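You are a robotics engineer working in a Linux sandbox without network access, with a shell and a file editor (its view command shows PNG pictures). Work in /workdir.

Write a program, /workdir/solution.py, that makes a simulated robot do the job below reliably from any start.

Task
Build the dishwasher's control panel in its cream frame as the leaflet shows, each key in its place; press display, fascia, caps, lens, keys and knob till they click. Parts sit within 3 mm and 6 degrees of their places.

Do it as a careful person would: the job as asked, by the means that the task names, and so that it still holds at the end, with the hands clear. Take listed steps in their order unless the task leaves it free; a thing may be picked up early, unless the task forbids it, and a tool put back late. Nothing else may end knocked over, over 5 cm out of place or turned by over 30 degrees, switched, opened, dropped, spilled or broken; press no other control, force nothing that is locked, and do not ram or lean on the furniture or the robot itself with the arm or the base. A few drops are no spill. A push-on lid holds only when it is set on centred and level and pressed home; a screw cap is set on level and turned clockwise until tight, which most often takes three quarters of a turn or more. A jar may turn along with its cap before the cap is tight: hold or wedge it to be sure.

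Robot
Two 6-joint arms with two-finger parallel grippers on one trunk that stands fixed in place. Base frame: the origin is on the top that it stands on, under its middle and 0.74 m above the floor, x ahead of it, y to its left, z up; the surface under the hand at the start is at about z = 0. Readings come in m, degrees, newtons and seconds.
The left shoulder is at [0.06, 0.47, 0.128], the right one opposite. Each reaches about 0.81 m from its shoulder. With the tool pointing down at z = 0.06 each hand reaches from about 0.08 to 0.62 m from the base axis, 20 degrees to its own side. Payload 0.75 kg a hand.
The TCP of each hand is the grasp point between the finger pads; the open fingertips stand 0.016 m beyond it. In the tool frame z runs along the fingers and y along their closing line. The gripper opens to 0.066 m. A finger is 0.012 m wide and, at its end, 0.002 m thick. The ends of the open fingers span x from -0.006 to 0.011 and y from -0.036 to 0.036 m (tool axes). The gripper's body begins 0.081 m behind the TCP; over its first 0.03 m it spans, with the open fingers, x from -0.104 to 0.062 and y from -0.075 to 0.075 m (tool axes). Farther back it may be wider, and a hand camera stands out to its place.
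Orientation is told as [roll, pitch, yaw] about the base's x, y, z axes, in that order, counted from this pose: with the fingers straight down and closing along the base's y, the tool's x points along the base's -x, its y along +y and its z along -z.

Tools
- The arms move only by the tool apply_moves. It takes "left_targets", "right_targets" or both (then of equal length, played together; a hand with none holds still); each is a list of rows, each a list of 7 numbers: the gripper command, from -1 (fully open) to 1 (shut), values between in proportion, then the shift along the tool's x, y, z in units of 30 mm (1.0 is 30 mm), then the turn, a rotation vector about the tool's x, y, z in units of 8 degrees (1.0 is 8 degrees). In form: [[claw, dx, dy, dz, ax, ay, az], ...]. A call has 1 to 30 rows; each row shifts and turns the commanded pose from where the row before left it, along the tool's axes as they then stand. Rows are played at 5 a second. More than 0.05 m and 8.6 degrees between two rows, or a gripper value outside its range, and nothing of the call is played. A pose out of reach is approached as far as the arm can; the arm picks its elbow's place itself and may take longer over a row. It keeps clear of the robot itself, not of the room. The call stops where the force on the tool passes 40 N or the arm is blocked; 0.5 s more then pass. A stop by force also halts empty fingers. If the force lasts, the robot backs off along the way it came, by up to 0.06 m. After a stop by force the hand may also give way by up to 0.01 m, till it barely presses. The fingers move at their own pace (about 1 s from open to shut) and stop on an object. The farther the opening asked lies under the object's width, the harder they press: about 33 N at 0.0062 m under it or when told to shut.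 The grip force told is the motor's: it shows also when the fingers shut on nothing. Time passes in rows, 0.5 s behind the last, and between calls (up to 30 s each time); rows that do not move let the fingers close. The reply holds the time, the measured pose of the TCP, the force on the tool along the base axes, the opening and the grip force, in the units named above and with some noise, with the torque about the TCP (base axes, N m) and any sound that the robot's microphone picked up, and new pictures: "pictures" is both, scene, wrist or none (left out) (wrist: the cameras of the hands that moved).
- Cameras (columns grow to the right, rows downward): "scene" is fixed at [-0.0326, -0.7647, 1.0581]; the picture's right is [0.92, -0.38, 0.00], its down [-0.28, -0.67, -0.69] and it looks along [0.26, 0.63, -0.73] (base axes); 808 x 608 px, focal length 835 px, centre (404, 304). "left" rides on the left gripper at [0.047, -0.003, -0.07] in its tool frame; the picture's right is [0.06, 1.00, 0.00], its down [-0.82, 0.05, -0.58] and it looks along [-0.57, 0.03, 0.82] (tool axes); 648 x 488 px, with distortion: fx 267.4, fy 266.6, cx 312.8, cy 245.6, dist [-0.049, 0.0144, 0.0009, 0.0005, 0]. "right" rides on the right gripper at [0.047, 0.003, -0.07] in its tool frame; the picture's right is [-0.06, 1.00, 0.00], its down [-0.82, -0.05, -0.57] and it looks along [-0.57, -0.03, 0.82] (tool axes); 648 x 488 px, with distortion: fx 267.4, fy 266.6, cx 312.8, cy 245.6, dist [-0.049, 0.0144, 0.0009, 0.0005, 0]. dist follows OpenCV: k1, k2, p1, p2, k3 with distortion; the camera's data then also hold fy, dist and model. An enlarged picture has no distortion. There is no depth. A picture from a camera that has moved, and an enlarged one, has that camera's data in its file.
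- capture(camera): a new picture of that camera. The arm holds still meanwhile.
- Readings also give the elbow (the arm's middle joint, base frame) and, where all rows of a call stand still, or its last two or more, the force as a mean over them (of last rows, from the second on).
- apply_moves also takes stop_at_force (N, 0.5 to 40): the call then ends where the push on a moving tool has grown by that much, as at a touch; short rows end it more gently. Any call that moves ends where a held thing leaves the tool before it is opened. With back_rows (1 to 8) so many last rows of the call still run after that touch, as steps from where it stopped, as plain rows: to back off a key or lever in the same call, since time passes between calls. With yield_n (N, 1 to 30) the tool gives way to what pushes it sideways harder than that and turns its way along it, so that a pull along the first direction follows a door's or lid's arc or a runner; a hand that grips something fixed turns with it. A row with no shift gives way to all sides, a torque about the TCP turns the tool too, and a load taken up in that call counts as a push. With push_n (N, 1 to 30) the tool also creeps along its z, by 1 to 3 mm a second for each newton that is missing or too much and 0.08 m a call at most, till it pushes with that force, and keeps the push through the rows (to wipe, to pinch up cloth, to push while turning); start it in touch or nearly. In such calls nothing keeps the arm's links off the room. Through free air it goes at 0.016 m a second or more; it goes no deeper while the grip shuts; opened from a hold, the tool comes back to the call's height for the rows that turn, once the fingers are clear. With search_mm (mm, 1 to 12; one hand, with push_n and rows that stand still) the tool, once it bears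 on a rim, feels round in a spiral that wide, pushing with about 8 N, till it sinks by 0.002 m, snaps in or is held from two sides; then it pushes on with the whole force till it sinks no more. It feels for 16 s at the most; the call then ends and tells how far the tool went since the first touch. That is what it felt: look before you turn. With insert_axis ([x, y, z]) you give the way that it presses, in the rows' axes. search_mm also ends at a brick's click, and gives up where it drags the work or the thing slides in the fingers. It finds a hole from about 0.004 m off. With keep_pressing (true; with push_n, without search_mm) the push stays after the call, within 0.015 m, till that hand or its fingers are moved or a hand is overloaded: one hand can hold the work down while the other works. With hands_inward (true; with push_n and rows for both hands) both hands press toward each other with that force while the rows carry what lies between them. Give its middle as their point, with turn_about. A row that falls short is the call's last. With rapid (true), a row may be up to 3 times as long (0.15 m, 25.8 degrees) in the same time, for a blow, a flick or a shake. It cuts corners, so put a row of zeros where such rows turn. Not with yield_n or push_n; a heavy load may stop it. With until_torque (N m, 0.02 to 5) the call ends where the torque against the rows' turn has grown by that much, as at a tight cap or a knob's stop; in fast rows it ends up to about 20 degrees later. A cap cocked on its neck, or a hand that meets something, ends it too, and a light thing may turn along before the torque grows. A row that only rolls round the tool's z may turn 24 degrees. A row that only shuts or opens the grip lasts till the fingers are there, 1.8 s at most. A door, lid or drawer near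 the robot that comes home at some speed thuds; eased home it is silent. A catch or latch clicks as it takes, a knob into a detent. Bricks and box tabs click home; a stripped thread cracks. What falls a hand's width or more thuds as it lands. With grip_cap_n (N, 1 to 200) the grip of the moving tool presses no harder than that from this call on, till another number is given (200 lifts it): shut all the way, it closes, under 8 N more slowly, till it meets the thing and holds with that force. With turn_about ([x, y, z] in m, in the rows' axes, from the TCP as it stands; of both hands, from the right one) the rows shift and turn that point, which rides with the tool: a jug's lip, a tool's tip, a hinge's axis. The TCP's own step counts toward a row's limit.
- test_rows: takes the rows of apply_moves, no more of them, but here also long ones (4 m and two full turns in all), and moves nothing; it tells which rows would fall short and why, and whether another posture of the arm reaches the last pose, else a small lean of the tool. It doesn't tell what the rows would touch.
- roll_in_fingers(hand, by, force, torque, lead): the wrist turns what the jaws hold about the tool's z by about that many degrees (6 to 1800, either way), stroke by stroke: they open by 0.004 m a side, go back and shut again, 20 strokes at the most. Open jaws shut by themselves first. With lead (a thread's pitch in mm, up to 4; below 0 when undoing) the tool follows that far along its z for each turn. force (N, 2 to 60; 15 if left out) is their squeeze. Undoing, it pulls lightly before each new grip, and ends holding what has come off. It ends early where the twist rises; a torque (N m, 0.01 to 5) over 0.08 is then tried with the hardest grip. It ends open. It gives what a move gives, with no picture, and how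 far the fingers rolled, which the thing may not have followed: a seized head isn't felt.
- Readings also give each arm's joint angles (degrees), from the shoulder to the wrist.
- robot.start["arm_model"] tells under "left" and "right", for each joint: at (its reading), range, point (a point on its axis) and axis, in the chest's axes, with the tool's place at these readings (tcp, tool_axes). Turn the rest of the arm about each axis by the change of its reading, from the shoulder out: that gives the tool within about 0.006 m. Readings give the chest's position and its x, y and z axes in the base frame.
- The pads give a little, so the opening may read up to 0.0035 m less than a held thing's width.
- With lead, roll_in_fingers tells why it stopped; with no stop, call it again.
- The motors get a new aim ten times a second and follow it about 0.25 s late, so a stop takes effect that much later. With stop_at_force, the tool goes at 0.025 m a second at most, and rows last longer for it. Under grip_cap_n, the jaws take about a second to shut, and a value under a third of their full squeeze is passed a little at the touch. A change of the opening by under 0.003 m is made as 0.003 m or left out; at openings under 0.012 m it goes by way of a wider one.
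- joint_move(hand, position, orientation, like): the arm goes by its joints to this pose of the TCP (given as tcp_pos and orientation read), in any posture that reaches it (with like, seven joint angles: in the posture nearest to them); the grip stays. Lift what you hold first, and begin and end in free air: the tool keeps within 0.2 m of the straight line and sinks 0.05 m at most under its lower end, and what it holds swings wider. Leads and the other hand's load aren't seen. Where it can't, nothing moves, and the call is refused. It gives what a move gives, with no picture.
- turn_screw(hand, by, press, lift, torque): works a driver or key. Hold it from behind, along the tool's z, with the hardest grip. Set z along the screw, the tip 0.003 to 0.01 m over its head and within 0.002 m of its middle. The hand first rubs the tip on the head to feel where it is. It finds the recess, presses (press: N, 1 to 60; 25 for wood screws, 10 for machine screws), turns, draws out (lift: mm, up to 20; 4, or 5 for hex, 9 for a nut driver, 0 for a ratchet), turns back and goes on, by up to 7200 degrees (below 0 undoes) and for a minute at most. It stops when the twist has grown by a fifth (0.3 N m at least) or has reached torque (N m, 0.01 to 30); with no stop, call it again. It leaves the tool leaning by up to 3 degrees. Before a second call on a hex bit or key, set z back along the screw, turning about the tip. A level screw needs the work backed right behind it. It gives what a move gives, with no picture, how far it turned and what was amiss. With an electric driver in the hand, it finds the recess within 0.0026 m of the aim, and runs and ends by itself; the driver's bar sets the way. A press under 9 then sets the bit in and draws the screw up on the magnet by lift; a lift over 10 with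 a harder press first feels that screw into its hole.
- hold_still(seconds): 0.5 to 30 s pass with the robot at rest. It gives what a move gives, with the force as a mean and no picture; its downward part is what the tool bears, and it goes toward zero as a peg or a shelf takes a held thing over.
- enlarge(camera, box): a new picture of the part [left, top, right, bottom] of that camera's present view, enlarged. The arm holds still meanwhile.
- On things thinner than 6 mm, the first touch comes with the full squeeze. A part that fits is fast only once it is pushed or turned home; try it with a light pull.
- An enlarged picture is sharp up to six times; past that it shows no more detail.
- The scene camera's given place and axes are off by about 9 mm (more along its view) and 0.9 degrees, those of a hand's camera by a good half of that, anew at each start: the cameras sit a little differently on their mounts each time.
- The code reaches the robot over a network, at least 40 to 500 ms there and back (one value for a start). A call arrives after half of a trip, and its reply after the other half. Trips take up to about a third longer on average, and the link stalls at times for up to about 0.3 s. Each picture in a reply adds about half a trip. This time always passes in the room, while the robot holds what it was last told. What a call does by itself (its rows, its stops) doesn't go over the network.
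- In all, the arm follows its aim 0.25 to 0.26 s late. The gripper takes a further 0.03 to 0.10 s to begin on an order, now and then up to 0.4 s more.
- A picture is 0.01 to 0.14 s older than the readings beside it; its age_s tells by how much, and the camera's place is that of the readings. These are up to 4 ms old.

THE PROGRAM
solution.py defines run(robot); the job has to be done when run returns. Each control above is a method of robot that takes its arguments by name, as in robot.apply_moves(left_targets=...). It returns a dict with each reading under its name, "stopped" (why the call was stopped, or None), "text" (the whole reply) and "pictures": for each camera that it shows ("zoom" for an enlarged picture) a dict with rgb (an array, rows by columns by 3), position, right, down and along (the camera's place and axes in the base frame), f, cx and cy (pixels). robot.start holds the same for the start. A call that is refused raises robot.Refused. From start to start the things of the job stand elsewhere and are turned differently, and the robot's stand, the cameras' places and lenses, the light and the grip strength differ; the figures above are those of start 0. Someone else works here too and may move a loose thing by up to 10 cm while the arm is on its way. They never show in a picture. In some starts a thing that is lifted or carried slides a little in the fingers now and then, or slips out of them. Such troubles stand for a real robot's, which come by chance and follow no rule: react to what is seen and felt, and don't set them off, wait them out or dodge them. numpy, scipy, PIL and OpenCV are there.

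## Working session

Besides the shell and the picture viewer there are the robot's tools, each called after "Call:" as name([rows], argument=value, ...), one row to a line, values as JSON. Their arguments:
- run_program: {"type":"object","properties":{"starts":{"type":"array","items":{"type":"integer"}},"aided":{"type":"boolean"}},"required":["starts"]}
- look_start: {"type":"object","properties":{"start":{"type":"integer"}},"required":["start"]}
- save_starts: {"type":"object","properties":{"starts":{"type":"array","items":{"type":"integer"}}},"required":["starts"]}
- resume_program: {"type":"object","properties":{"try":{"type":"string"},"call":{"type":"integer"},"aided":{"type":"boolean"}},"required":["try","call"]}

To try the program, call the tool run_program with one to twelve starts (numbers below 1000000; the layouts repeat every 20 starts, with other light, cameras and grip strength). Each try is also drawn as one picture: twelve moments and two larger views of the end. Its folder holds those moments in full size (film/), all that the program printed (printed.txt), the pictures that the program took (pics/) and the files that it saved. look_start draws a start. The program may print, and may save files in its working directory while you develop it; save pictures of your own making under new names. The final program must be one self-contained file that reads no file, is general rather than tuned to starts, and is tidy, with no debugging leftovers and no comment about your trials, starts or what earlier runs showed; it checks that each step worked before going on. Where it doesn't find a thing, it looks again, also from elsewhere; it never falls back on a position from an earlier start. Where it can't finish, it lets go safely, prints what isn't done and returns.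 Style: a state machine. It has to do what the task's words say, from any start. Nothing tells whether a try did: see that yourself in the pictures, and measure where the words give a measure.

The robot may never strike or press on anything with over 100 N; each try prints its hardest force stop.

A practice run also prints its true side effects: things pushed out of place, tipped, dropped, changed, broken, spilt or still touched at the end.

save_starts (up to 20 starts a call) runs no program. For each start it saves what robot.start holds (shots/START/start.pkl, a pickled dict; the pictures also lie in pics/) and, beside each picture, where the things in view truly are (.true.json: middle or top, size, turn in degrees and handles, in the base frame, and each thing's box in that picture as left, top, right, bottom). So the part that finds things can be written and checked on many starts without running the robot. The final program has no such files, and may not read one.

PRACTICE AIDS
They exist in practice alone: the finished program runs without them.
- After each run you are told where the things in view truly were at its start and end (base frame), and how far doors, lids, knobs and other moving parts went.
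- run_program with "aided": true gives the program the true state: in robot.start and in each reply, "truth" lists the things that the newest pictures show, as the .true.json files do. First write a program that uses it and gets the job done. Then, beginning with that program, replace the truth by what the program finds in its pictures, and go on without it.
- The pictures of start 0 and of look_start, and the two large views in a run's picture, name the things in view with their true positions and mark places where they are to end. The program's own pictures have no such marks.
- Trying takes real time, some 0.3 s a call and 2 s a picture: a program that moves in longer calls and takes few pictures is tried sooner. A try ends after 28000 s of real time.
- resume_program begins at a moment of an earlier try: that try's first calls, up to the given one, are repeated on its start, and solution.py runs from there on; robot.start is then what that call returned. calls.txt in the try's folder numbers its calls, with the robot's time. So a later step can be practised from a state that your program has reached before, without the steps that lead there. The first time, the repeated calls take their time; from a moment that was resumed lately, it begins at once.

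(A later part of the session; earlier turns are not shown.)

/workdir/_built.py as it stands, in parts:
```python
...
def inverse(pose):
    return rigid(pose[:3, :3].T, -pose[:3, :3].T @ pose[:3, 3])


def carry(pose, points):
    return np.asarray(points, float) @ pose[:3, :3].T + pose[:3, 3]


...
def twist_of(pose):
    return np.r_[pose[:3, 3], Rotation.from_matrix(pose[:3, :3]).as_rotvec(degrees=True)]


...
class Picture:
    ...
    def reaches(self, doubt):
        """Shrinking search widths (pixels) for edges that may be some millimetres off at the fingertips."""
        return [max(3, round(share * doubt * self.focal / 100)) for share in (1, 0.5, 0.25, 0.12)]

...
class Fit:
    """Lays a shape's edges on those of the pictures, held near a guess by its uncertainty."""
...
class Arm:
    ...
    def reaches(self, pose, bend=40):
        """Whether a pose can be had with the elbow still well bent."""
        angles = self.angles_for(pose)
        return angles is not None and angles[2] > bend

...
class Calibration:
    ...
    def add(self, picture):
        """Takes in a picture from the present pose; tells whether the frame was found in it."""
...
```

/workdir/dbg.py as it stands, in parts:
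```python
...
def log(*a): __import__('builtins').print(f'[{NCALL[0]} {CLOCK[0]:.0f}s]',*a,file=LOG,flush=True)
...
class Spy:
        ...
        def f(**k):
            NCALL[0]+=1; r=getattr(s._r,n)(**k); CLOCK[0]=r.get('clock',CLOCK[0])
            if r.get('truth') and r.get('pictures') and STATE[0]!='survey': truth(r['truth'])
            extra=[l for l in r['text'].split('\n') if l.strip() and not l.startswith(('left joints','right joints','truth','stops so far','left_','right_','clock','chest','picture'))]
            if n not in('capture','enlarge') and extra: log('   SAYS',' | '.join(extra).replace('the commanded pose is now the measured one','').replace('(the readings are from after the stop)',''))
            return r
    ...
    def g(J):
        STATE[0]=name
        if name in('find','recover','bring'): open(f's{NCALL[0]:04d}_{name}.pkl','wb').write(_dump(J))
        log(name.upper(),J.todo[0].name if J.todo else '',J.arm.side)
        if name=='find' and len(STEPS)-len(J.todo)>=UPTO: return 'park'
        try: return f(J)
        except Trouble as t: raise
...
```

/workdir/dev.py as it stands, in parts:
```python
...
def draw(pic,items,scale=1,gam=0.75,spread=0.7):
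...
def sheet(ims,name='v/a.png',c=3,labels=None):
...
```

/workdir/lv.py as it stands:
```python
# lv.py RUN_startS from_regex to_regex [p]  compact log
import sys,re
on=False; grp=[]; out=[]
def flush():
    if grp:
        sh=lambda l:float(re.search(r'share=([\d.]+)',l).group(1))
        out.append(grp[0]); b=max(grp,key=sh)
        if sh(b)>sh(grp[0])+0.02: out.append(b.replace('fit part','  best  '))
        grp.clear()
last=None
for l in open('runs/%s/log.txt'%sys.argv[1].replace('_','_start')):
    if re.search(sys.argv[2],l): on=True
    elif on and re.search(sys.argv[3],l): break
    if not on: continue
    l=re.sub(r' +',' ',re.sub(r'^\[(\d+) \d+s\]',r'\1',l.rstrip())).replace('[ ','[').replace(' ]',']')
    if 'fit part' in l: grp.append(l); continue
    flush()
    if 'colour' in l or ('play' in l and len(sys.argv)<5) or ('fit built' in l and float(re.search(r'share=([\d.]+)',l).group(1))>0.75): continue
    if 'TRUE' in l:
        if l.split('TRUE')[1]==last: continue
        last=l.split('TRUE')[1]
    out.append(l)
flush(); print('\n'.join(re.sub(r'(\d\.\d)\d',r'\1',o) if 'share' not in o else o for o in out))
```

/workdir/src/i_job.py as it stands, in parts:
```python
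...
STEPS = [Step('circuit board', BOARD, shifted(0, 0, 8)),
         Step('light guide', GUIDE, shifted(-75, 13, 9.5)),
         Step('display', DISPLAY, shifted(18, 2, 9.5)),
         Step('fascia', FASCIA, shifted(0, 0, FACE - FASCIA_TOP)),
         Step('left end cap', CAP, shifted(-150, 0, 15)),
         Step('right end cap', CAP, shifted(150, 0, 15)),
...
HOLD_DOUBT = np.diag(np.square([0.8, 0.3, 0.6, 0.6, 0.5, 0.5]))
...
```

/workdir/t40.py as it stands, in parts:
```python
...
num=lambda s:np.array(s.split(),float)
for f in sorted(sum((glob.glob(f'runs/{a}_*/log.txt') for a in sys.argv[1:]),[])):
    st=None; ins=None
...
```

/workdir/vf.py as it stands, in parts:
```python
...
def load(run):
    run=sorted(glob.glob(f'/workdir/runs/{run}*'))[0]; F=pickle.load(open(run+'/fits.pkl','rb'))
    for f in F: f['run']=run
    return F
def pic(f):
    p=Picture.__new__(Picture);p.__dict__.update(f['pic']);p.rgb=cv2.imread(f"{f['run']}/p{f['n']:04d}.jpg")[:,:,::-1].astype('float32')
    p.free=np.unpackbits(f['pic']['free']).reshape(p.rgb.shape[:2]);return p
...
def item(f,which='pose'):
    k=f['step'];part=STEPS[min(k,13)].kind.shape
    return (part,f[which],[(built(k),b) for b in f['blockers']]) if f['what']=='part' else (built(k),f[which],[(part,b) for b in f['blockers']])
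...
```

```bash
cd /workdir && python3 lv.py 028_215 'FIND dial' 'FIND knob' p | head -80; echo; python3 lv.py 028_216 'FIND dial' 'FIND knob' p | head -90
```

```text
498 FIND dial ring right
498 APPROACH dial ring right
501 LOST [201. 207. 3.] yaw 0 tilt 0
501 fit part p501 n=244 share=0.85 moved [-0.69 -0.2 -1.19 0.28 -0.17 -0.01] strain 1.2
501 GRASP dial ring right
503 MAT seen -1.2 felt 0.5 [1.9 0.7 9.8]
506 BRING dial ring right
508 TRUE 0.0 62.0 foot 13.8 top 19.8 yaw 1.0 tilt 0
509 fit part p509 n=214 share=0.68 moved [-0.76 0.01 -0.8 0.08 -0.32 0.] strain 1.8
509   best   p509 n=214 share=0.77 moved [-0.97 0.01 -1.21 0.14 -0.34 -0.] strain 0.5
509 EST [-0.0 61.8 13.2 0.3 -0.9 0.3] held [-0.5 0.0 -1.0 -0.1 -0.3 0.]
510 ALIGN dial ring right
511 TRUE 1.0 2.0 foot 33.8 top 39.8 yaw -0.0 tilt 1
512 fit part p512 n=215 share=0.76 moved [-0.07 -0. -0.04 0.03 0.12 0.] strain 0.3
512   best   p512 n=214 share=0.96 moved [0.95 -0.02 1.03 -0.09 0.88 -0.] strain 0.4
512 PRINT dial ring: it may have slid in the fingers
512 BRING dial ring right
514 TRUE 0.0 64.0 foot 32.8 top 39.8 yaw -0.0 tilt 1
515 fit part p515 n=214 share=0.78 moved [0.11 -0.04 0.19 -0.29 -0.33 0.] strain 0.4
515 EST [-0.2 63.2 32.7 -0.3 -0.3 -0.2] held [-0.4 -0.0 -0.8 -0.3 -0.7 0.]
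516 ALIGN dial ring right
517 TRUE 0.0 0.0 foot 32.8 top 39.8 yaw -0.0 tilt 1
518 fit part p518 n=216 share=0.79 moved [-0.11 0.01 -0.1 0.09 0.22 0.] strain 0.6
518   best   p518 n=214 share=0.95 moved [0.82 0.01 0.81 0.07 1.28 -0.] strain 0.4
518 PRINT dial ring: it may have slid in the fingers
518 BRING dial ring right
520 TRUE 0.0 64.0 foot 32.8 top 39.8 yaw -0.0 tilt 1
521 TRUE 0.0 64.0 foot 32.8 top 40.8 yaw -0.0 tilt 1
521 fit part p521 n=213 share=0.79 moved [0.02 0. 0.07 -0. -0.16 -0.] strain 0.1
521 EST [0. 63.2 33.5 -0.0 -0.0 -0.0] held [-0.4 -0.0 -0.7 -0.3 -0.8 0.]
522 ALIGN dial ring right
523 TRUE 0.0 1.0 foot 31.8 top 38.8 yaw -0.0 tilt 1
524 fit part p524 n=214 share=0.72 moved [-0.1 0.03 -0.08 0.13 0.18 0.] strain 0.7
524   best   p524 n=214 share=0.94 moved [0.86 0.01 0.81 0.16 1.28 -0.] strain 0.5
524 PRINT dial ring: it may have slid in the fingers
524 BRING dial ring right
526 TRUE 2.0 64.0 foot 31.8 top 39.8 yaw -0.0 tilt 1
527 fit part p527 n=213 share=0.79 moved [0.02 0. 0.03 -0. -0.06 -0.] strain 0.1
527 EST [1.5 63.5 32.7 -0.1 -0.0 -0.2] held [-0.3 -0.0 -0.7 -0.3 -0.9 0.]
528 ALIGN dial ring right
529 TRUE -2.0 2.0 foot 32.8 top 39.8 yaw 1.0 tilt 2
530 fit part p530 n=213 share=0.75 moved [-0.11 0.02 -0.08 0.08 0.19 -0.] strain 0.6
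530   best   p530 n=214 share=0.94 moved [0.83 0. 0.78 0.12 1.37 -0.] strain 0.5
530 fit built p529 n=762 share=0.73 moved [0.21 -0.11 0.32 -0.03 -0. -0.] strain 0.8
530 EST [-2.1 1.2 32.4 0.2 0.3 0.3] held [-0.4 -0.0 -0.8 -0.3 -0.7 -0.]
531 play 6 [0.7 -0.1 10.1 0.0 -0.1 -0.1] F [-1. -1.6 -0.4] open 45
532 TRUE 1.0 0.0 foot 10.8 top 16.8 yaw -0.0 tilt 1
533 fit part p533 n=214 share=0.80 moved [0.02 0.01 -0.05 0.09 -0. 0.] strain 0.4
533   best   p533 n=214 share=0.98 moved [0.96 -0. 0.86 0.07 1.09 0.] strain 0.4
533 EST [0.9 -0.2 10.2 0.1 0.0 -0.1] held [-0.4 0. -0.8 -0.2 -0.7 0.]
534 play 4 [-0.7 -1.3 7.2 -0.2 0.2 -0.0] F [-0.7 -1.8 -1.4] open 45
535 play 4 [0.3 0.8 6.7 0.3 0.0 0.1] F [-0.3 0. -0.9] open 45
536 play 4 [0.1 -1.0 6.9 -0.1 0.0 -0.1] F [-1.4 -0.5 -0.7] open 45
537 play 4 [0.5 0.2 6.9 0.1 -0.0 -0.0] F [-1.1 -0.8 -0.3] open 45
537 INSERT dial ring right
538 play 6 [-0.3 0.8 4.0 0.2 0.1 0.3] F [-0.4 1. 10.2] open 45
539 play 26 [1.0 -0.0 2.0 -0.1 -0.2 0.2] F [-1.6 -2. 3.1] open 45
540 play 4 [1.0 -0.0 2.0 -0.0 -0.2 0.2] F [-1.2 -3.2 2.9] open 45
541 play 1 [0.9 0.0 2.1 -0.0 -0.2 0.2] F [-1.9 -1. -0.1] open 45
542 play 2 [0.9 0.0 2.1 -0.1 -0.2 0.2] F [-1.2 -0.7 -1.1] open 51
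543 play 5 [2.6 -1.0 11.5 -0.3 0.1 0.2] F [-1.8 -1.6 -2.5] open 51
543 CHECK dial ring right
545 TRUE 1.0 0.0 foot -1.2 top 12.8 yaw 1.0 tilt 7
546 fit part p546 n=244 share=1.00 moved [1.26 0.39 3.55 -3.34 5.28 -0.] strain 5.3
546 PRINT dial ring: it does not seem to sit in its place
546 LOOK_NEAR dial ring right
548 LOST [111. 0. 38.] yaw 1 tilt 7
552 HUNT (array([110.3, 0.1, 37.9]), 'yaw -0 tilt 6') 1s
552 FEEL dial ring right
553 play 17 [-1.8 20.2 15.0 -0.0 0.0 -0.1] F [1.7 2. 0.] open 0
554 play 4 [-0.2 18.8 9.0 0.0 0.2 -0.1] F [-0.4 -1.6 -0.2] open 0
555 play 5 [0.1 20.0 0.4 0.2 0.1 -0.0] F [-0.3 0. 0.2] open 0
556 play 3 [0.3 20.0 0.0 0.2 0.0 0.0] F [0.2 0.1 6.9] open 0
556 FELT 0.1
557 play 5 [2.2 19.5 13.8 -0. -0.4 0.0] F [-0.3 -0.4 -2.3] open 0
558 play 4 [-17.8 -10.1 15.2 0.1 0. 0.1] F [-0.1 -1.4 -1.9] open 0
559 play 4 [-18.3 -9.7 11.1 -0.0 0.5 -0.3] F [-0.3 -0.8 0.] open 0
560 play 4 [-17.3 -9.2 8.4 0.0 0.0 -0.0] F [-0.4 -1.4 -0.4] open 0
561 play 5 [-16.3 -9.7 0.0 0.0 -0.0 -0.0] F [-1.2 0.1 0.5] open 0
562 play 3 [-16.3 -9.8 -0.0 0.0 -0.0 -0.0] F [1.2 2. 10.3] open 0

556 FIND dial ring right
556 APPROACH dial ring right
559 LOST [200. 207. 3.] yaw 0 tilt 0
559 fit part p559 n=244 share=0.89 moved [-1.1 0.04 -1.19 0.09 -0.19 0.01] strain 1.0
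559 GRASP dial ring right
564 MAT seen -1.2 felt -0.1 [-3.9 -2.2 5.9]
569 BRING dial ring right
571 TRUE 2.0 65.0 foot 18.8 top 25.8 yaw -0.0 tilt 0
572 TRUE 2.0 65.0 foot 19.8 top 25.8 yaw -0.0 tilt 0
572 fit part p572 n=214 share=0.81 moved [-0.4 0.03 -0.52 -0.08 -0.58 0.] strain 1.5
572 EST [1.7 63.7 19.4 0.2 -0.9 0.2] held [-0.3 0.0 -1.1 -0.1 -0.6 0.]
573 ALIGN dial ring right
574 TRUE 0.0 0.0 foot 32.8 top 39.8 yaw -0.0 tilt 1
575 fit part p575 n=214 share=0.81 moved [-0.13 0.01 -0.1 -0.04 0.03 0.] strain 0.4
575   best   p575 n=214 share=1.00 moved [0.77 -0.04 0.88 -0.05 0.8 -0.] strain 0.4
575 EST [-0.5 -1. 33.1 0.4 0.3 -0.0] held [-0.4 0.0 -1.2 -0.2 -0.6 0.]
576 play 6 [0.3 0.2 10.9 -0.0 0.1 -0.0] F [1.6 2.5 1.7] open 45
577 TRUE 1.0 1.0 foot 10.8 top 17.8 yaw -0.0 tilt 1
578 fit part p578 n=216 share=0.81 moved [0.05 0.02 -0.01 0.06 -0.19 -0.] strain 0.7
578   best   p578 n=214 share=1.00 moved [1. -0.05 1.08 0.13 0.38 0.] strain 0.4
578 PRINT dial ring: it may have slid in the fingers
578 BRING dial ring right
580 TRUE -2.0 63.0 foot 32.8 top 39.8 yaw -0.0 tilt 0
581 fit part p581 n=216 share=0.78 moved [0.04 -0.03 -0.05 -0.21 -0.19 0.] strain 0.2
581 EST [-1.5 62.5 33.2 -0.1 -0.4 0.1] held [-0.4 0.0 -1.3 -0.4 -0.8 -0.]
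582 ALIGN dial ring right
583 TRUE 1.0 0.0 foot 29.8 top 36.8 yaw -0.0 tilt 1
584 fit part p584 n=215 share=0.82 moved [-0.07 0.04 -0.02 0.1 0.08 0.] strain 0.5
584   best   p584 n=214 share=0.99 moved [0.87 -0.02 1.02 0.17 0.92 -0.] strain 0.5
584 PRINT dial ring: it may have slid in the fingers
584 BRING dial ring right
586 TRUE -1.0 67.0 foot 31.8 top 38.8 yaw -0.0 tilt 1
587 TRUE -1.0 66.0 foot 31.8 top 38.8 yaw -0.0 tilt 1
587 fit part p587 n=215 share=0.78 moved [-0.01 -0.05 -0.01 0.04 0.02 0.] strain 0.1
587 EST [-1.2 65.5 32.6 0.2 0.1 -0.1] held [-0.4 -0.0 -1.3 -0.3 -0.8 0.]
588 ALIGN dial ring right
589 TRUE 0.0 0.0 foot 29.8 top 35.8 yaw -0.0 tilt 1
590 fit part p590 n=216 share=0.80 moved [-0.08 0.01 -0.04 0.07 0.13 0.] strain 0.4
590   best   p590 n=214 share=1.00 moved [0.86 -0.05 1.01 0.08 0.93 0.] strain 0.4
590 PRINT dial ring: it may have slid in the fingers
590 BRING dial ring right
592 TRUE 3.0 64.0 foot 32.8 top 39.8 yaw -0.0 tilt 1
593 fit part p593 n=215 share=0.78 moved [-0. -0.03 0. -0.02 0.01 0.] strain 0.0
593 EST [2.7 62.7 33.2 -0.0 -0.0 0.0] held [-0.4 -0.0 -1.3 -0.3 -0.7 0.]
594 ALIGN dial ring right
595 TRUE -1.0 2.0 foot 31.8 top 38.8 yaw -0.0 tilt 1
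596 fit part p596 n=215 share=0.81 moved [-0.08 0.03 -0.05 0.06 0.16 0.] strain 0.5
596   best   p596 n=214 share=0.98 moved [0.88 -0.03 1.04 0.15 0.86 -0.] strain 0.5
596 EST [-1.1 1.2 31.9 0.1 0.1 0.0] held [-0.5 -0.0 -1.3 -0.3 -0.6 0.]
597 play 6 [0.7 -0.1 11.9 0.1 0.1 0.0] F [-0.7 0. -0.9] open 45
598 TRUE 1.0 1.0 foot 11.8 top 18.8 yaw -0.0 tilt 1
599 fit part p599 n=216 share=0.81 moved [0.05 0.03 0.02 0.13 -0.14 0.] strain 0.7
599   best   p599 n=214 share=1.00 moved [1.04 -0.04 1.18 0.23 0.39 0.] strain 0.5
599 EST [0.8 -0.2 11.6 0.2 0.0 0.0] held [-0.4 -0.0 -1.3 -0.1 -0.7 0.]
600 play 4 [-0.1 -0.8 6.1 -0.1 -0.1 -0.1] F [-0.4 -0.4 -0.1] open 45
601 play 4 [-0.6 -0.1 6.3 0.0 0.1 -0.0] F [-0.8 -0.9 -0.6] open 45
602 play 4 [-0.0 -0.1 6.5 -0.0 -0. 0.0] F [2. 4.1 -0.8] open 45
602 INSERT dial ring right
603 play 6 [0.9 -0.6 3.8 0.0 0.2 0.0] F [1.2 1.7 3.4] open 45
604 play 26 [2.2 -0.9 2.6 0.1 -0.0 0.0] F [0.5 -1. 3.1] open 45
605 play 5 [1.2 -0.0 2.4 0.2 0.0 0.0] F [0.1 0.5 2.5] open 45
606 play 26 [1.9 -0.8 2.6 0.0 -0.0 -0.1] F [-1.3 -2.2 3.8] open 45
607 play 5 [0.7 -0.4 2.5 0.1 0.0 -0.1] F [1.6 2.4 6.4] open 45
607 PRINT dial ring: it did not go in
607 RECOVER dial ring right
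607 SET_DOWN dial ring right
608 MISS 12 [-0.5 -0.7 -11.7]
612 APPROACH dial ring right
616 LOST [13. 76. 3.] yaw 0 tilt 0
616 fit part p616 n=244 share=0.79 moved [-0.68 -0.19 0.91 0.06 -0.37 -0.01] strain 1.2
616 GRASP dial ring left
619 MAT seen 0.9 felt 1.6 [1.9 -2.3 0.8]
622 BRING dial ring left
624 TRUE -19.0 63.0 foot 20.8 top 26.8 yaw -0.0 tilt 0
625 fit part p625 n=213 share=0.91 moved [0.8 0.17 -0.62 0.19 -0.75 -0.] strain 0.9
625 EST [-19.7 62.6 21.1 0.0 -0.3 -0.0] held [1.7 0.1 -0.3 0.0 -0.8 0.]
626 ALIGN dial ring left
627 TRUE 1.0 2.0 foot 24.8 top 32.8 yaw -0.0 tilt 1
628 TRUE 0.0 2.0 foot 25.8 top 32.8 yaw -0.0 tilt 1
628 fit part p628 n=213 share=0.88 moved [-0.04 0.01 0.07 0.1 0.13 0.] strain 0.5
628 fit built p627 n=325 share=0.64 moved [-0.35 0.35 -0.27 0.09 0.09 -0.13] strain 1.2
628 fit built p627 n=328 share=0.63 moved [-0.24 0.52 -0.54 0.2 -0.03 -0.2] strain 0.7
628 fit built p627 n=328 share=0.64 moved [-0.24 -0.36 -0.51 0.22 -0.01 0.22] strain 0.7
628 fit built p627 n=328 share=0.65 moved [-0.24 -1.26 -0.49 0.24 0.01 0.65] strain 1.6
628 EST [-0.6 2.1 25.1 -0.1 1. 0.0] held [1.6 0.1 -0.2 0.1 -0.7 0.]
629 play 5 [1.0 2.3 9.6 0.2 -0.4 0.3] F [3.6 -11.6 1.4] open 45
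630 TRUE 2.0 3.0 foot 9.8 top 15.8 yaw -0.0 tilt 0
631 fit part p631 n=213 share=0.82 moved [-0.04 -0.01 0.03 -0.02 0.07 -0.] strain 0.3
631 EST [1.1 2.6 10.3 0.0 -0.5 0.5] held [1.6 0.1 -0.2 0.1 -0.6 0.]
632 play 4 [-0.2 -2.2 10.7 -0.0 0.2 -0.1] F [-0.2 1. -1.2] open 45
```

```bash
cd /workdir && cat vf.py; cat dbg.py | head -150
```

```text
from dev import *
def load(run):
    run=sorted(glob.glob(f'/workdir/runs/{run}*'))[0]; F=pickle.load(open(run+'/fits.pkl','rb'))
    for f in F: f['run']=run
    return F
def pic(f):
    p=Picture.__new__(Picture);p.__dict__.update(f['pic']);p.rgb=cv2.imread(f"{f['run']}/p{f['n']:04d}.jpg")[:,:,::-1].astype('float32')
    p.free=np.unpackbits(f['pic']['free']).reshape(p.rgb.shape[:2]);return p
def built(k):
    b=Shape().include(FRAME.shape)
    for st in STEPS[:k]: b.include(st.kind.shape,st.seat)
    return b
def item(f,which='pose'):
    k=f['step'];part=STEPS[min(k,13)].kind.shape
    return (part,f[which],[(built(k),b) for b in f['blockers']]) if f['what']=='part' else (built(k),f[which],[(part,b) for b in f['blockers']])
if __name__=='__main__':
    ims=[];lab=[]
    for a in sys.argv[1:]:
        if '_' in a: F=load(a); continue
        raw=a.endswith('r'); n=int(a.rstrip('rg')); fs=[f for f in F if f['n']==n]
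        last={f['what']:f for f in fs}.values()
        ims.append(draw(pic(fs[0]),[] if raw else [item(f,'guess' if a.endswith('g') else 'pose') for f in last]));lab.append(f"{a} {fs[0]['state']}")
    sheet(ims,labels=lab,c=2 if len(ims)==4 else 3)

# ======================= development wrapper
import pickle, io, os, base64, time as _time
np.set_printoptions(precision=2,suppress=True,linewidth=200)
LOG=open('log.txt','w'); FITS=[]; NCALL=[0]; CLOCK=[0]; JOB=[None]; STATE=['']
def log(*a): __import__('builtins').print(f'[{NCALL[0]} {CLOCK[0]:.0f}s]',*a,file=LOG,flush=True)
NAMES={'circuit board':'circuit board','light guide':'light guide','display':'display module','fascia':'panel fascia','end cap':'end cap','lens':'display lens','power key':'power key','option key':'option key','start key':'start key','dial ring':'dial ring','knob':'programme knob'}
TF=[None];LAST=[None];LM=['']
def truth(T):
    J=JOB[0]
    for t in T:
        if t['name']=='panel frame': TF[0]=planar(1000*t['centre'][0],1000*t['centre'][1],22,t['yaw'])
    if TF[0] is None or not J.todo: return
    st=J.todo[0]; c=[]
    for t in T:
        if t['name']==NAMES[st.kind.name]:
            p=carry(inverse(TF[0]@st.seat),1000*np.array(t['centre'])); c.append((np.linalg.norm(p),p,t))
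    LAST[0]=[t for _,_,t in c]
    if STATE[0] in('search','look_near','approach'):
        if c and J.lying is not None:
            _,p,t=min(c,key=lambda q:np.linalg.norm(1000*np.array(q[2]['centre'][:2])-J.lying[:2,3])); m=('   LOST',carry(inverse(TF[0]),1000*np.array(t['centre'])),'yaw',round(t['yaw']-yaw_of(TF[0])),'tilt',t['tilt'])
            if str(m)!=LM[0]: log(*m)
            LM[0]=str(m)
    elif c:
        _,p,t=min(c,key=lambda q:q[0]); log('   TRUE %.1f %.1f foot %.1f top %.1f'%(p[0],p[1],*(1000*np.array(t['foot_top_z'])-22-st.seat[2,3])),'yaw',round(t['yaw']-yaw_of(TF[0]),2),'tilt',t['tilt'])
class Spy:
    def __init__(s,r): s._r=r; s.start=r.start; s.Refused=r.Refused
    def __getattr__(s,n):
        def f(**k):
            NCALL[0]+=1; r=getattr(s._r,n)(**k); CLOCK[0]=r.get('clock',CLOCK[0])
            if r.get('truth') and r.get('pictures') and STATE[0]!='survey': truth(r['truth'])
            extra=[l for l in r['text'].split('\n') if l.strip() and not l.startswith(('left joints','right joints','truth','stops so far','left_','right_','clock','chest','picture'))]
            if n not in('capture','enlarge') and extra: log('   SAYS',' | '.join(extra).replace('the commanded pose is now the measured one','').replace('(the readings are from after the stop)',''))
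            return r
        return f
_fi=Fit.__init__
def _fit(s,pictures,shape,guess,doubt,reaches=(8,4,3),blockers=(),start=None):
    _fi(s,pictures,shape,guess,doubt,reaches,blockers,start)
    if STATE[0]=='survey' or len(pictures)>1: return
    p=pictures[0]
    if not hasattr(p,'n'):
        p.n=p.call; cv2.imwrite(f'p{p.n:04d}.jpg',np.round(p.rgb).astype('uint8')[:,:,::-1],[cv2.IMWRITE_JPEG_QUALITY,97])
    J=JOB[0]; name='built' if shape is J.bench.built else 'part'
    FITS.append(dict(n=p.n,state=STATE[0],step=len(STEPS)-len(J.todo),what=name,pic={k:(np.packbits(v) if k=='free' else v) for k,v in vars(p).items() if k!='rgb'},guess=guess,pose=s.pose,doubt=doubt,share=s.share,count=s.count,blockers=[b[1] for b in blockers],hand=J.arm.pose,frame=J.bench.frame,opening=J.arm.opening))
    log(f'   fit {name} p{p.n} n={s.count} share={s.share:.2f} moved',twist_of(inverse(guess)@s.pose),'strain %.1f'%s.strain)
Fit.__init__=_fit
_placed=Arm.placed
def _plc(a,d):
    p=_placed(a,d); p.call=NCALL[0]; return p
Arm.placed=_plc
_play=Arm.play
def _pl(a,aims):
    r=_play(a,aims); J=JOB[0]; o=''
    if STATE[0] in VERBOSE and J.todo and len(aims):
        t=twist_of(inverse(J.seat)@a.pose@(J.held if J.held is not None else inverse(shifted(z=J.kind.face[2])@J.grip.turn)))
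        log('   play',len(aims),o or '',t,'F',a.force,'open %.0f'%a.opening)
    return r
Arm.play=_pl
VERBOSE=('align','insert','press','feel')
_me=Job.measure
def _mea(J,*a,**k):
    r=_me(J,*a,**k); log('   EST',twist_of(inverse(J.seat)@J.arm.pose@J.held),'held',twist_of(J.grip.pose@J.held)); return r
Job.measure=_mea
_fm=Job.feel_mat
def _fma(J):
    z=J.lying[2,3]; _fm(J); log('   MAT seen %.1f felt %.1f'%(z-22,J.lying[2,3]-22),J.arm.force)
Job.feel_mat=_fma
def _pk(p): return {**vars(p),'rgb':cv2.imencode('.jpg',np.round(p.rgb).astype('uint8'),[cv2.IMWRITE_JPEG_QUALITY,95])[1],'free':cv2.imencode('.png',p.free)[1]}
def _up(pd):
    p=Picture.__new__(Picture); p.__dict__.update(pd); p.rgb=cv2.imdecode(pd['rgb'],1).astype('float32'); p.free=cv2.imdecode(pd['free'],0); return p
def _dump(J):
    d={k:v for k,v in vars(J).items() if k not in('start','bench','todo','arms','arm','grip','survey')}
    d['arms']=[{k:(vars(v) if k=='chain' else v) for k,v in vars(a).items() if k!='robot'} for a in J.arms]
    d['arm']=J.arms.index(J.arm); d['done']=len(STEPS)-len(J.todo); d['call']=NCALL[0]; d['grip']=J.grip and vars(J.grip); B=J.bench
    d['bench']=dict(site=B.site,frame=B.frame,doubt=B.doubt,lookouts=[_pk(p) for p in B.lookouts],ruled_out=[])
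    return pickle.dumps(d)
def _load(robot,b):
    d=pickle.loads(b); J=Job.__new__(Job); done=d.pop('done'); NCALL[0]=d.pop('call'); J.__dict__.update(d); J.arms=[]
    for ad in d['arms']:
        a=Arm.__new__(Arm); a.__dict__.update(ad); a.robot=robot; a.chain=Chain.__new__(Chain); a.chain.__dict__.update(ad['chain']); J.arms.append(a)
    J.bench=B=Bench(None); B.__dict__.update(d['bench']); B.lookouts=[_up(p) for p in B.lookouts]; J.grip=J.grip and Grip(**J.grip)
    J.arm=J.arms[d['arm']]; J.todo=STEPS[done:]
    for st in STEPS[:done]: B.built.include(st.kind.shape,st.seat)
    return J
_hunt=Bench.hunt
def _hu(B,pictures,kind,around,holes):
    t0=_time.process_time(); r=_hunt(B,pictures,kind,around,holes); J=JOB[0]
    pickle.dump(dict(pics=[_pk(p) for p in pictures],step=len(STEPS)-len(J.todo),around=around,frame=B.frame,truth=LAST[0],tf=TF[0],found=r),open(f'hunt{NCALL[0]:04d}.pkl','wb'))
    log('   HUNT',None if r is None else (carry(inverse(B.frame)@r,(0,0,kind.face[2]/2)),'yaw %.0f tilt %.0f'%(yaw_of(inverse(B.frame)@r),tilt_of(r))),'%.0fs'%(_time.process_time()-t0)); return r
Bench.hunt=_hu
_cs=colour_shares
def colour_shares(p,k,pose,**kw):
    r=_cs(p,k,pose,**kw); log('   colour %.2f %.2f'%tuple(r)); return r
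_mv=Arm.move
def _mov(a,*g,**k):
    _mv(a,*g,**k); m=np.linalg.norm((a.pose-g[-1])[:3,3])
    if m>9 and not k.get('touching'): log('   MISS %.0f'%m,(a.pose-g[-1])[:3,3])
Arm.move=_mov
# emulated drops: DROPS = share of steps in which the fingers open at a random moment of the carry
import random as _rnd
DROP=dict(step=None,left=None)
_ca=Arm._call
def _cal(a,control,**k):
    J=JOB[0]; key=a.side+'_targets'
    if DROPS and control=='apply_moves' and J and J.held is not None and STATE[0] in('bring','align','set_down'):
        n=len(STEPS)-len(J.todo)
        if DROP['step']!=n:
            _rnd.seed(int(1e6*abs(a.told[0,3]))); DROP.update(step=n,left=_rnd.choice(DROPAT) if n in DROPS else None,leg=0)
        f=__import__('sys')._getframe(); names=[]
        while f: names.append(f.f_code.co_name); f=f.f_back
        if DROP['left'] is not None and 'carry_to' in names:
            DROP['leg']+=1; rows=k[key]
            if DROP['leg']>=DROP['left'] and (STATE[0]=='bring' or DROP['left']==1):
                cut=_rnd.randint(max(1,len(rows)//4),max(1,len(rows)-2)); DROP['left']=None; op=claw_for(J.grip.width+6)
                rows=rows[:cut]+[[op]+r[1:] for r in rows[cut:cut+2]]; log('   DROP at row',cut,'of',len(k[key]))
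                _ca(a,control,**{key:rows}); r=_ca(a,control,**{key:[[1,0,0,0,0,0,0]]}); r['stopped']='dropped on purpose'; return r
    return _ca(a,control,**k)
Arm._call=_cal
# emulated bad insertions: BAD = {step: how many times}
_ins=Job.insert
def _insert(J):
    n=len(STEPS)-len(J.todo)
    if BAD.get(n,0)>0:
        BAD[n]-=1; _rnd.seed(int(1e6*abs(J.arm.told[0,3]))); a=_rnd.uniform(0,6.283); r=_rnd.choice((1.5,2.5,4,7)); off=(r*math.cos(a),0.6*r*math.sin(a)); log('   DROP bad insert',np.array(off))
        J.arm.move(shifted(*J.seat[:3,:2]@off)@J.over_seat(J.kind.entry-2),pace=3,touching=True); J.let_go(); return 'check'
    return _ins(J)
Job.insert=_insert
_to=Job.touch
def _touch(J,*a):
    r=_to(J,*a); log('   FELT %.1f'%r[1]); return r
Job.touch=_touch
def _wrap(name):
    f=getattr(Job,name)
    def g(J):
        STATE[0]=name
        if name in('find','recover','bring'): open(f's{NCALL[0]:04d}_{name}.pkl','wb').write(_dump(J))
        log(name.upper(),J.todo[0].name if J.todo else '',J.arm.side)
        if name=='find' and len(STEPS)-len(J.todo)>=UPTO: return 'park'
        try: return f(J)
        except Trouble as t: raise
    setattr(Job,name,g)
for _n in STATES: _wrap(_n)
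def run(robot):
    robot=Spy(robot)
    if RESUME: J=_load(robot,base64.b64decode(RESUME)); first=J.survey; J.survey=lambda:FIRST
    else: J=Job(robot)
    JOB[0]=J
    global print
    import builtins; _p=builtins.print; print=lambda *a:(log('PRINT',*a),_p(*[str(x)[:70] for x in a]))
    try: J.run()
```

```bash
cd /workdir && cat dev.py | head -60; cat > t41.py <<'E'
from vf import *
F=load('028_start216')
ims=[];lab=[]
for n in (572,578):
    fs=[f for f in F if f['n']==n and f['what']=='part']
    b=max(fs,key=lambda f:f['share'])
    ims+= [draw(pic(fs[0]),[]),draw(pic(fs[0]),[item(fs[0])]),draw(pic(b),[item(b)])]; lab+=['raw','first %.2f'%fs[0]['share'],'best %.2f'%b['share']]
sheet(ims,labels=lab,c=3)
E
python3 t41.py
```

```text
import glob,pickle,sys,os
def load_src(upto=None):
    code=''.join(open(f).read() for f in sorted(glob.glob('/workdir/src/*.py')) if upto is None or os.path.basename(f)[0]<=upto)
    open('/workdir/_built.py','w').write(code)
load_src()
from _built import *
def draw(pic,items,scale=1,gam=0.75,spread=0.7):
    im=(255*(np.clip(pic.rgb,0,255)/255.)**gam).astype('uint8')[:,:,::-1].copy()
    im[pic.free==0]=(im[pic.free==0]*0.6+np.array([60,0,40])).astype('uint8')
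    if scale!=1: im=cv2.resize(im,None,fx=scale,fy=scale,interpolation=cv2.INTER_CUBIC)
    for it in items:
        sh,pose=it[:2]
        t=Trace(pic,sh,pose,3,it[2] if len(it)>2 else ())
        if not len(t.points): continue
        for p,h in zip(t.pixels,t.hits(pose)):
            cv2.circle(im,tuple(int(v) for v in ((p+0.5)*scale-0.5)*16),16,(0,255,255) if h else (0,0,255),-1,cv2.LINE_AA,4)
    return im
def sheet(ims,name='v/a.png',c=3,labels=None):
    H=max(i.shape[0] for i in ims);W=max(i.shape[1] for i in ims); out=[]
    for k,i in enumerate(ims):
        o=np.zeros((H,W,3),np.uint8);o[:i.shape[0],:i.shape[1]]=i
        if labels: cv2.putText(o,str(labels[k]),(5,18),0,0.55,(255,255,0),2)
        out.append(o)
    c=min(c,len(out))
    while len(out)%c: out.append(out[0]*0)
    cv2.imwrite('/workdir/'+name,np.vstack([np.hstack(out[i:i+c]) for i in range(0,len(out),c)]))
def ortho(pic,pose,x0,x1,y0,y1,z,res=6,grid=10):
    xs=np.arange(x0,x1,1/res);ys=np.arange(y1,y0,-1/res)
    X,Y=np.meshgrid(xs,ys);P=np.dstack([X,Y,X*0+z])
    uv=pic.project(carry(inverse(pic.pose)@pose,P))
    im=pic.colours(uv)*pic.shows(uv,0)[...,None]
    im=(255*(np.clip(im,0,255)/255.)**0.7).astype('uint8')[:,:,::-1].copy()
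    if grid:
        for x in np.arange(np.ceil(x0/grid)*grid,x1,grid):
            u=int(round((x-x0)*res));im[::3,u]=(0,255,255);cv2.putText(im,'%g'%x,(u+2,12),0,0.4,(0,0,255))
        for y in np.arange(np.ceil(y0/grid)*grid,y1,grid):
            v=min(int(round((y1-y)*res)),im.shape[0]-1);im[v,::3]=(0,255,255);cv2.putText(im,'%g'%y,(2,v-2),0,0.4,(0,0,255))
    return im
def aspic(d):
    p=Picture.__new__(Picture);p.__dict__.update(d);p.rgb=p.rgb.astype(np.float32);return p
def hand(x,y,z,yaw,lean=0): return planar(x,y,z,yaw)@turned('y',-lean)@DOWN
class Fake:
    Refused=KeyError
    def __init__(s,n): s.start=pickle.load(open(f'/workdir/shots/{n%20}/start.pkl','rb'))
np.set_printoptions(precision=2,suppress=True,linewidth=200)
```

View /workdir/v/a.png

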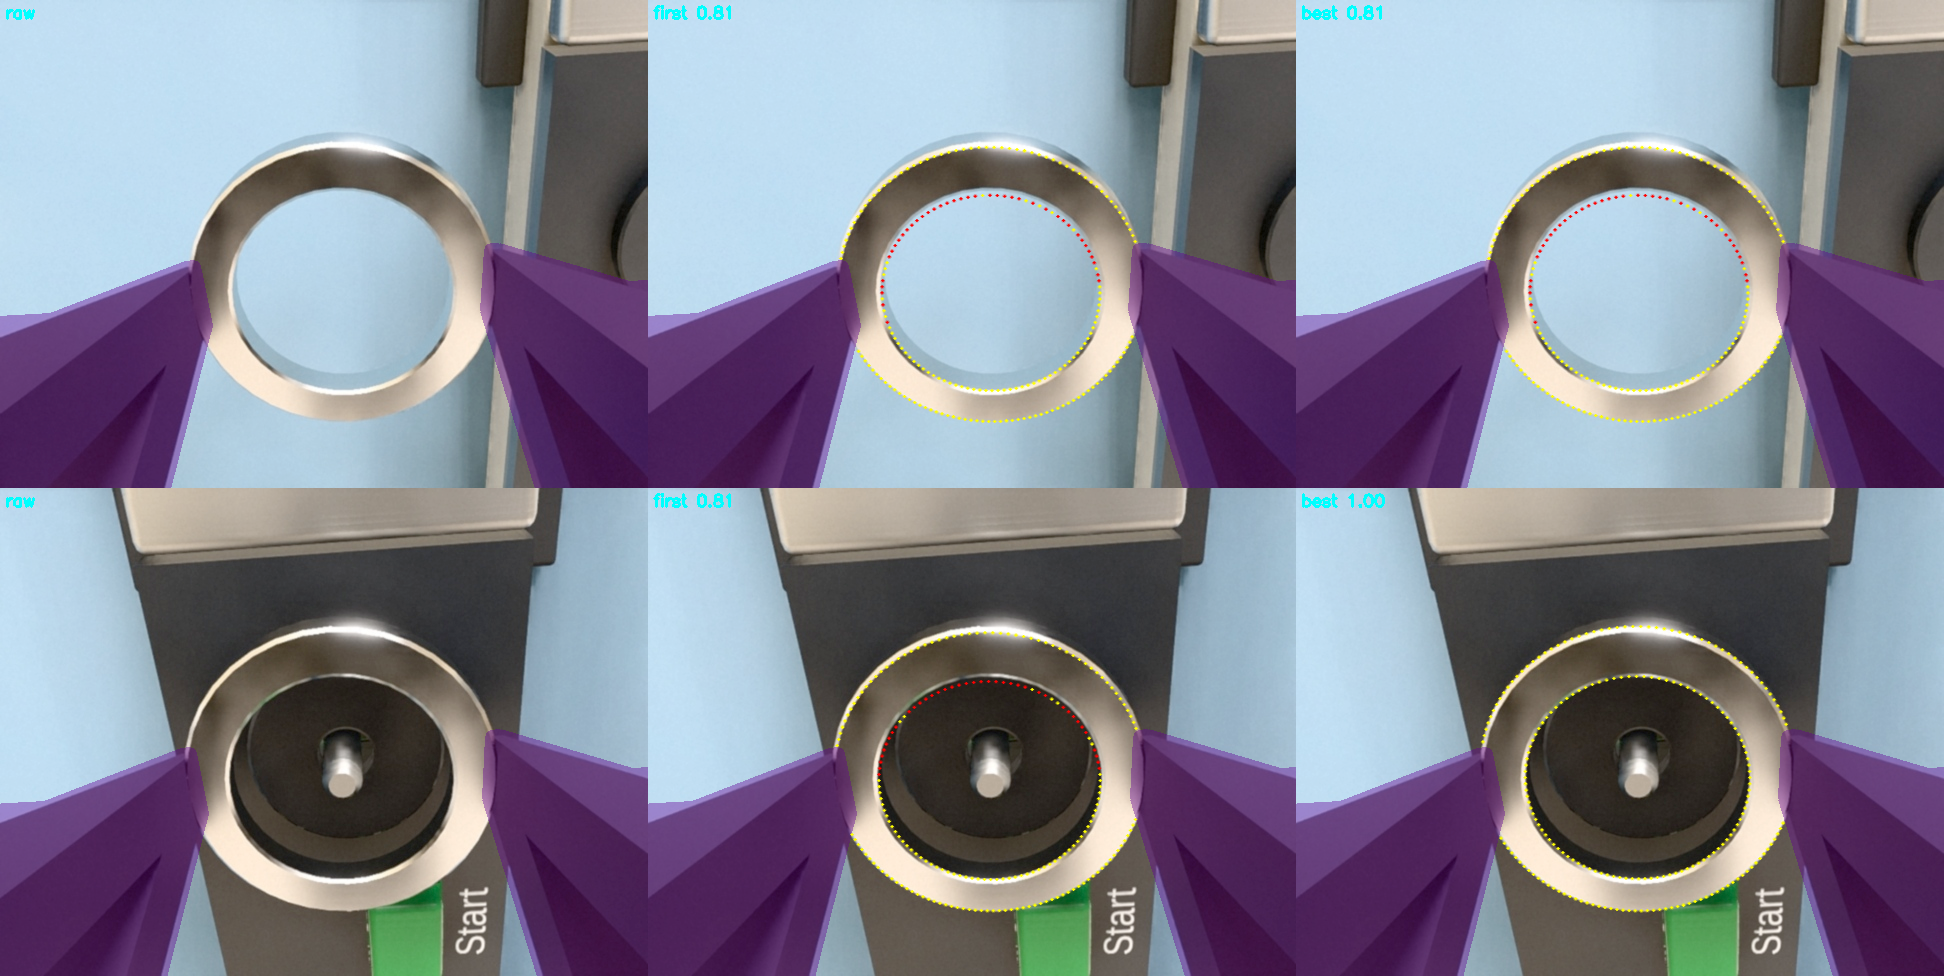

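```bash
cd /workdir && ls runs | sed 's/_start.*//' | uniq -c | tail -14; cat > t42.py <<'E'
from vf import *
ims=[];lab=[]
for run,step in (('028_start218',13),('028_start223',13),('028_start214',5)):
    F=load(run)
    ns=sorted({f['n'] for f in F if f['step']==step and f['what']=='part' and f['state'] in('bring','align')})
    for n,raw in (ns[0],0),(ns[2],1),(ns[2],0):
        fs=[f for f in F if f['n']==n and f['what']=='part']
        im=draw(pic(fs[0]),[] if raw else [item(fs[0])])
        ims.append(im[60:460,100:560]); lab.append('%s %d %.2f'%(run[-3:],n,fs[0]['share']))
sheet(ims,labels=lab,c=3)
E
python3 t42.py
```

```text
      2 013
      1 014
      6 015
      6 016
      8 017
      3 018
      4 019
      4 020
      8 021
     12 024
      4 025
     12 026
      4 027
     12 028
```

View /workdir/v/a.png

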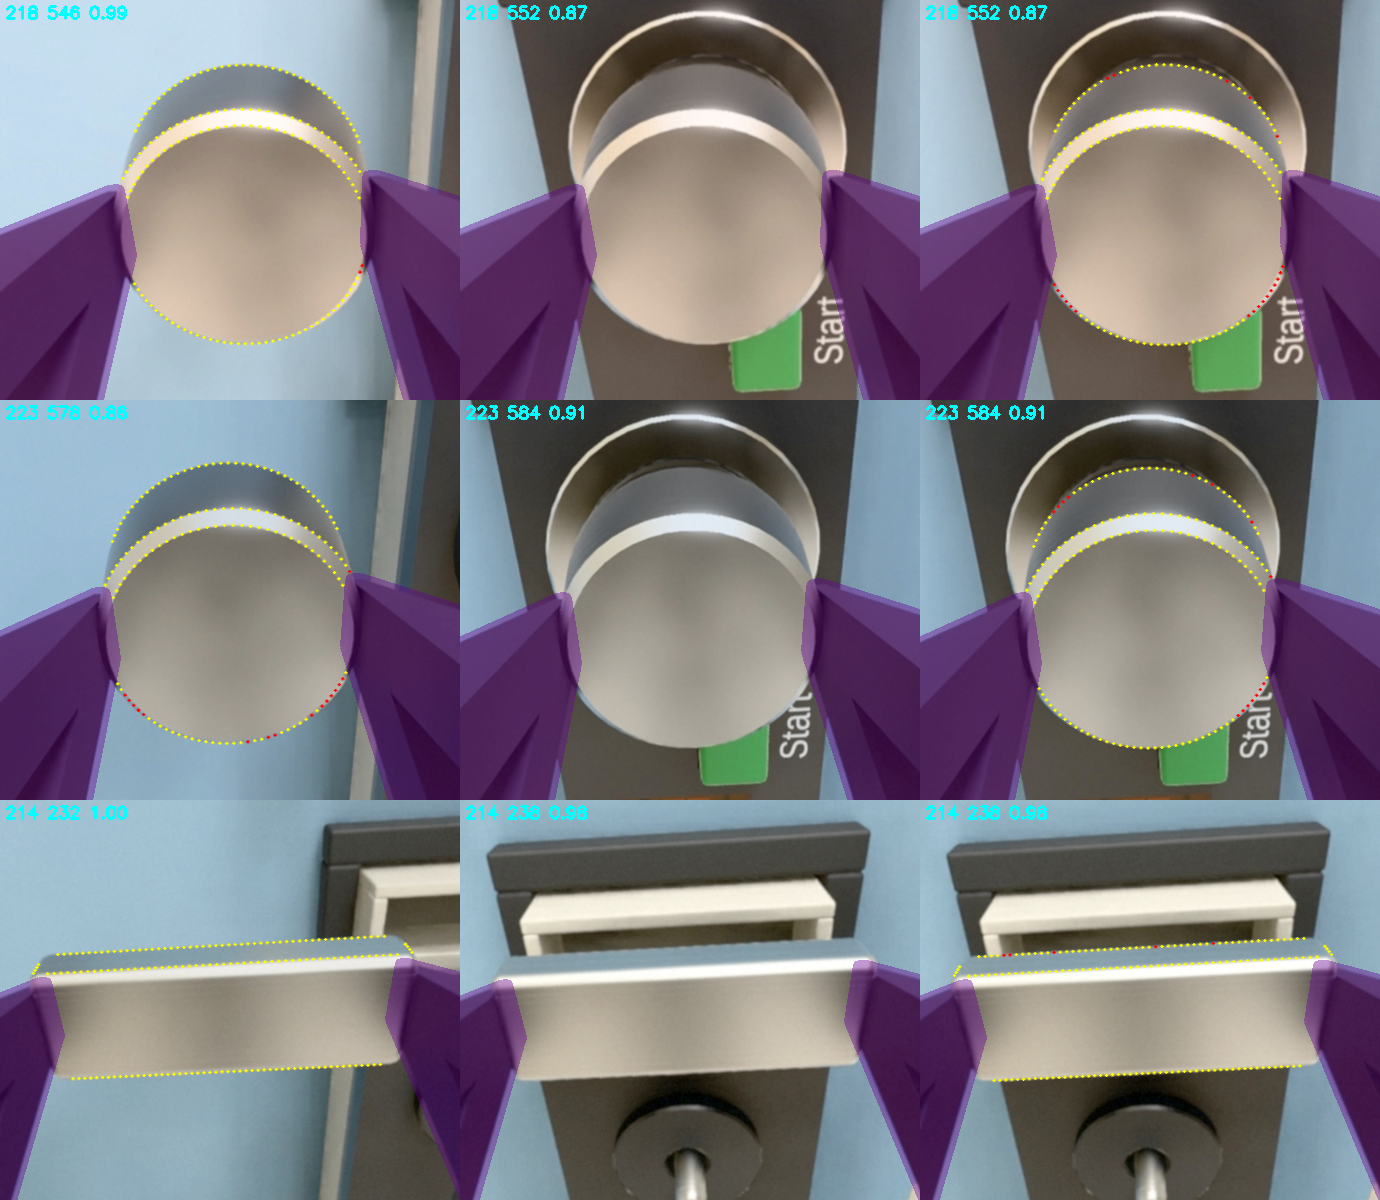

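```bash
cd /workdir && cat > t43.py <<'E'
# replay in-hand sequences with candidate shapes; TRUE-EST in seat axes
from vf import *
import re,functools
from multiprocessing import Pool
@functools.lru_cache(None)
def seqs(step,runs=('024','025','027','028')):
    out=[]
    for run in sorted(sum((glob.glob(f'runs/{a}_*') for a in runs),[])):
        if not os.path.exists(run+'/fits.pkl'): continue
        F=load(run[5:]); T={}
        for l in open(run+'/log.txt'):
            m=re.match(r'\[(\d+) .*TRUE (\S+) (\S+) foot (\S+) top (\S+) yaw (\S+) tilt (\S+)',l)
            if m: T[int(m.group(1))]=np.array(m.groups()[1:],float)
        seen=set(); cur=None
        for i,f in enumerate(F):
            if f['step']!=step: continue
            if f['state']=='approach': cur=None
            if f['what']!='part' or f['state'] not in('bring','align') or f['n'] in seen: continue
            seen.add(f['n'])
            if cur is None: cur=[]; out.append(cur)
            b=[g for g in F[i:i+20] if g['what']=='built' and g['n'] in(f['n'],f['n']-1)]
            t=T.get(f['n'],T.get(f['n']-1))
            if len(cur)<3: cur.append(dict(f=f,pic=pic(f),frame=b[0]['pose'] if b and b[0]['share']>.65 else None,t=t,run=run[5:]))
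    return out
def replay(step,shape,show=False):
    kind=STEPS[step].kind; R=[]; S=[]; H=[]
    for s in seqs(step):
        f=s[0]['f']; held=h0=inverse(f['hand'])@f['guess']; doubt=HOLD_DOUBT
        for k,e in enumerate(s):
            f=e['f']; p=e['pic']; g=f['hand']@held
            part=Fit([p],shape,g,doubt,p.reaches(1.5))
            held=inverse(f['hand'])@part.pose; doubt=part.covariance+np.diag(np.square([0.3,0.1,0.2,0.2,0.2,0.2]))
            S.append((k>0,part.share,part.merit))
            if k==len(s)-1: H.append(twist_of(inverse(h0)@held))
            if e['frame'] is not None and e['t'] is not None and f['state']=='align':
                c=carry(inverse(e['frame']@STEPS[step].seat)@part.pose,(0,0,kind.face[2]/2)); t=e['t']
                d=np.r_[t[:2],(t[2]+t[3])/2]-c
                if np.abs(d).max()<4: R.append(d)
    R=np.array(R);S=np.array(S);H=np.array(H); a=S[:,0]==0
    return 'n=%d bias %s sd %s share mat %.2f (%.2f) panel %.2f (%.2f) held %s sd %s'%(len(R),R.mean(0),R.std(0),S[a,1].mean(),np.percentile(S[a,1],5),S[~a,1].mean(),np.percentile(S[~a,1],5),np.median(H,0)[[0,2,4]],H.std(0)[[0,2,4]])
if __name__=='__main__':
    for step in (1,2,4,5,6,7,11,12,13): print(STEPS[step].name,replay(step,STEPS[step].kind.shape),flush=True); seqs.cache_clear()
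E
time python3 t43.py
```

```text
light guide n=58 bias [ 0.   -0.13  1.33] sd [0.44 0.45 0.29] share mat 1.00 (1.00) panel 0.95 (0.82) held [-0.06  0.02  0.09] sd [0.4  0.3  0.16]
display n=64 bias [-0.18 -0.17 -0.06] sd [0.58 0.42 0.25] share mat 1.00 (1.00) panel 0.96 (0.85) held [ 0.26 -0.48 -0.2 ] sd [0.26 0.71 0.19]
left end cap n=61 bias [ 0.57  0.02 -0.92] sd [0.47 0.62 0.3 ] share mat 0.97 (0.94) panel 0.96 (0.95) held [-0.11  0.2   0.36] sd [0.35 0.59 0.23]
right end cap n=62 bias [-0.61  0.12 -0.67] sd [0.44 0.54 0.29] share mat 1.00 (0.99) panel 0.99 (0.95) held [ 0.04  0.09 -0.4 ] sd [0.4  0.28 0.39]
lens n=62 bias [-0.1  -0.02 -0.03] sd [0.47 0.5  0.36] share mat 0.94 (0.83) panel 0.95 (0.81) held [ 0.1  -0.15 -0.08] sd [0.47 0.56 0.21]
On/Off key n=58 bias [-0.45 -0.03 -0.09] sd [0.66 0.51 0.37] share mat 0.99 (1.00) panel 1.00 (0.97) held [ 0.34 -0.25  0.  ] sd [0.43 0.39 0.22]
Start key n=60 bias [ 0.26  0.11 -0.22] sd [0.59 0.61 0.32] share mat 0.97 (0.70) panel 0.99 (1.00) held [-0.14  0.12  0.06] sd [0.24 0.23 0.03]
dial ring n=52 bias [0.36 0.15 0.38] sd [0.74 0.46 0.62] share mat 0.80 (0.74) panel 0.84 (0.73) held [-0.4  -0.67 -0.43] sd [0.35 0.44 0.34]
knob n=56 bias [0.85 0.12 0.26] sd [0.76 0.56 0.54] share mat 0.92 (0.85) panel 0.91 (0.84) held [-0.    0.02 -0.09] sd [0.46 0.44 0.14]
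real	0m12.167s
user	0m9.991s
sys	0m0.855s
```

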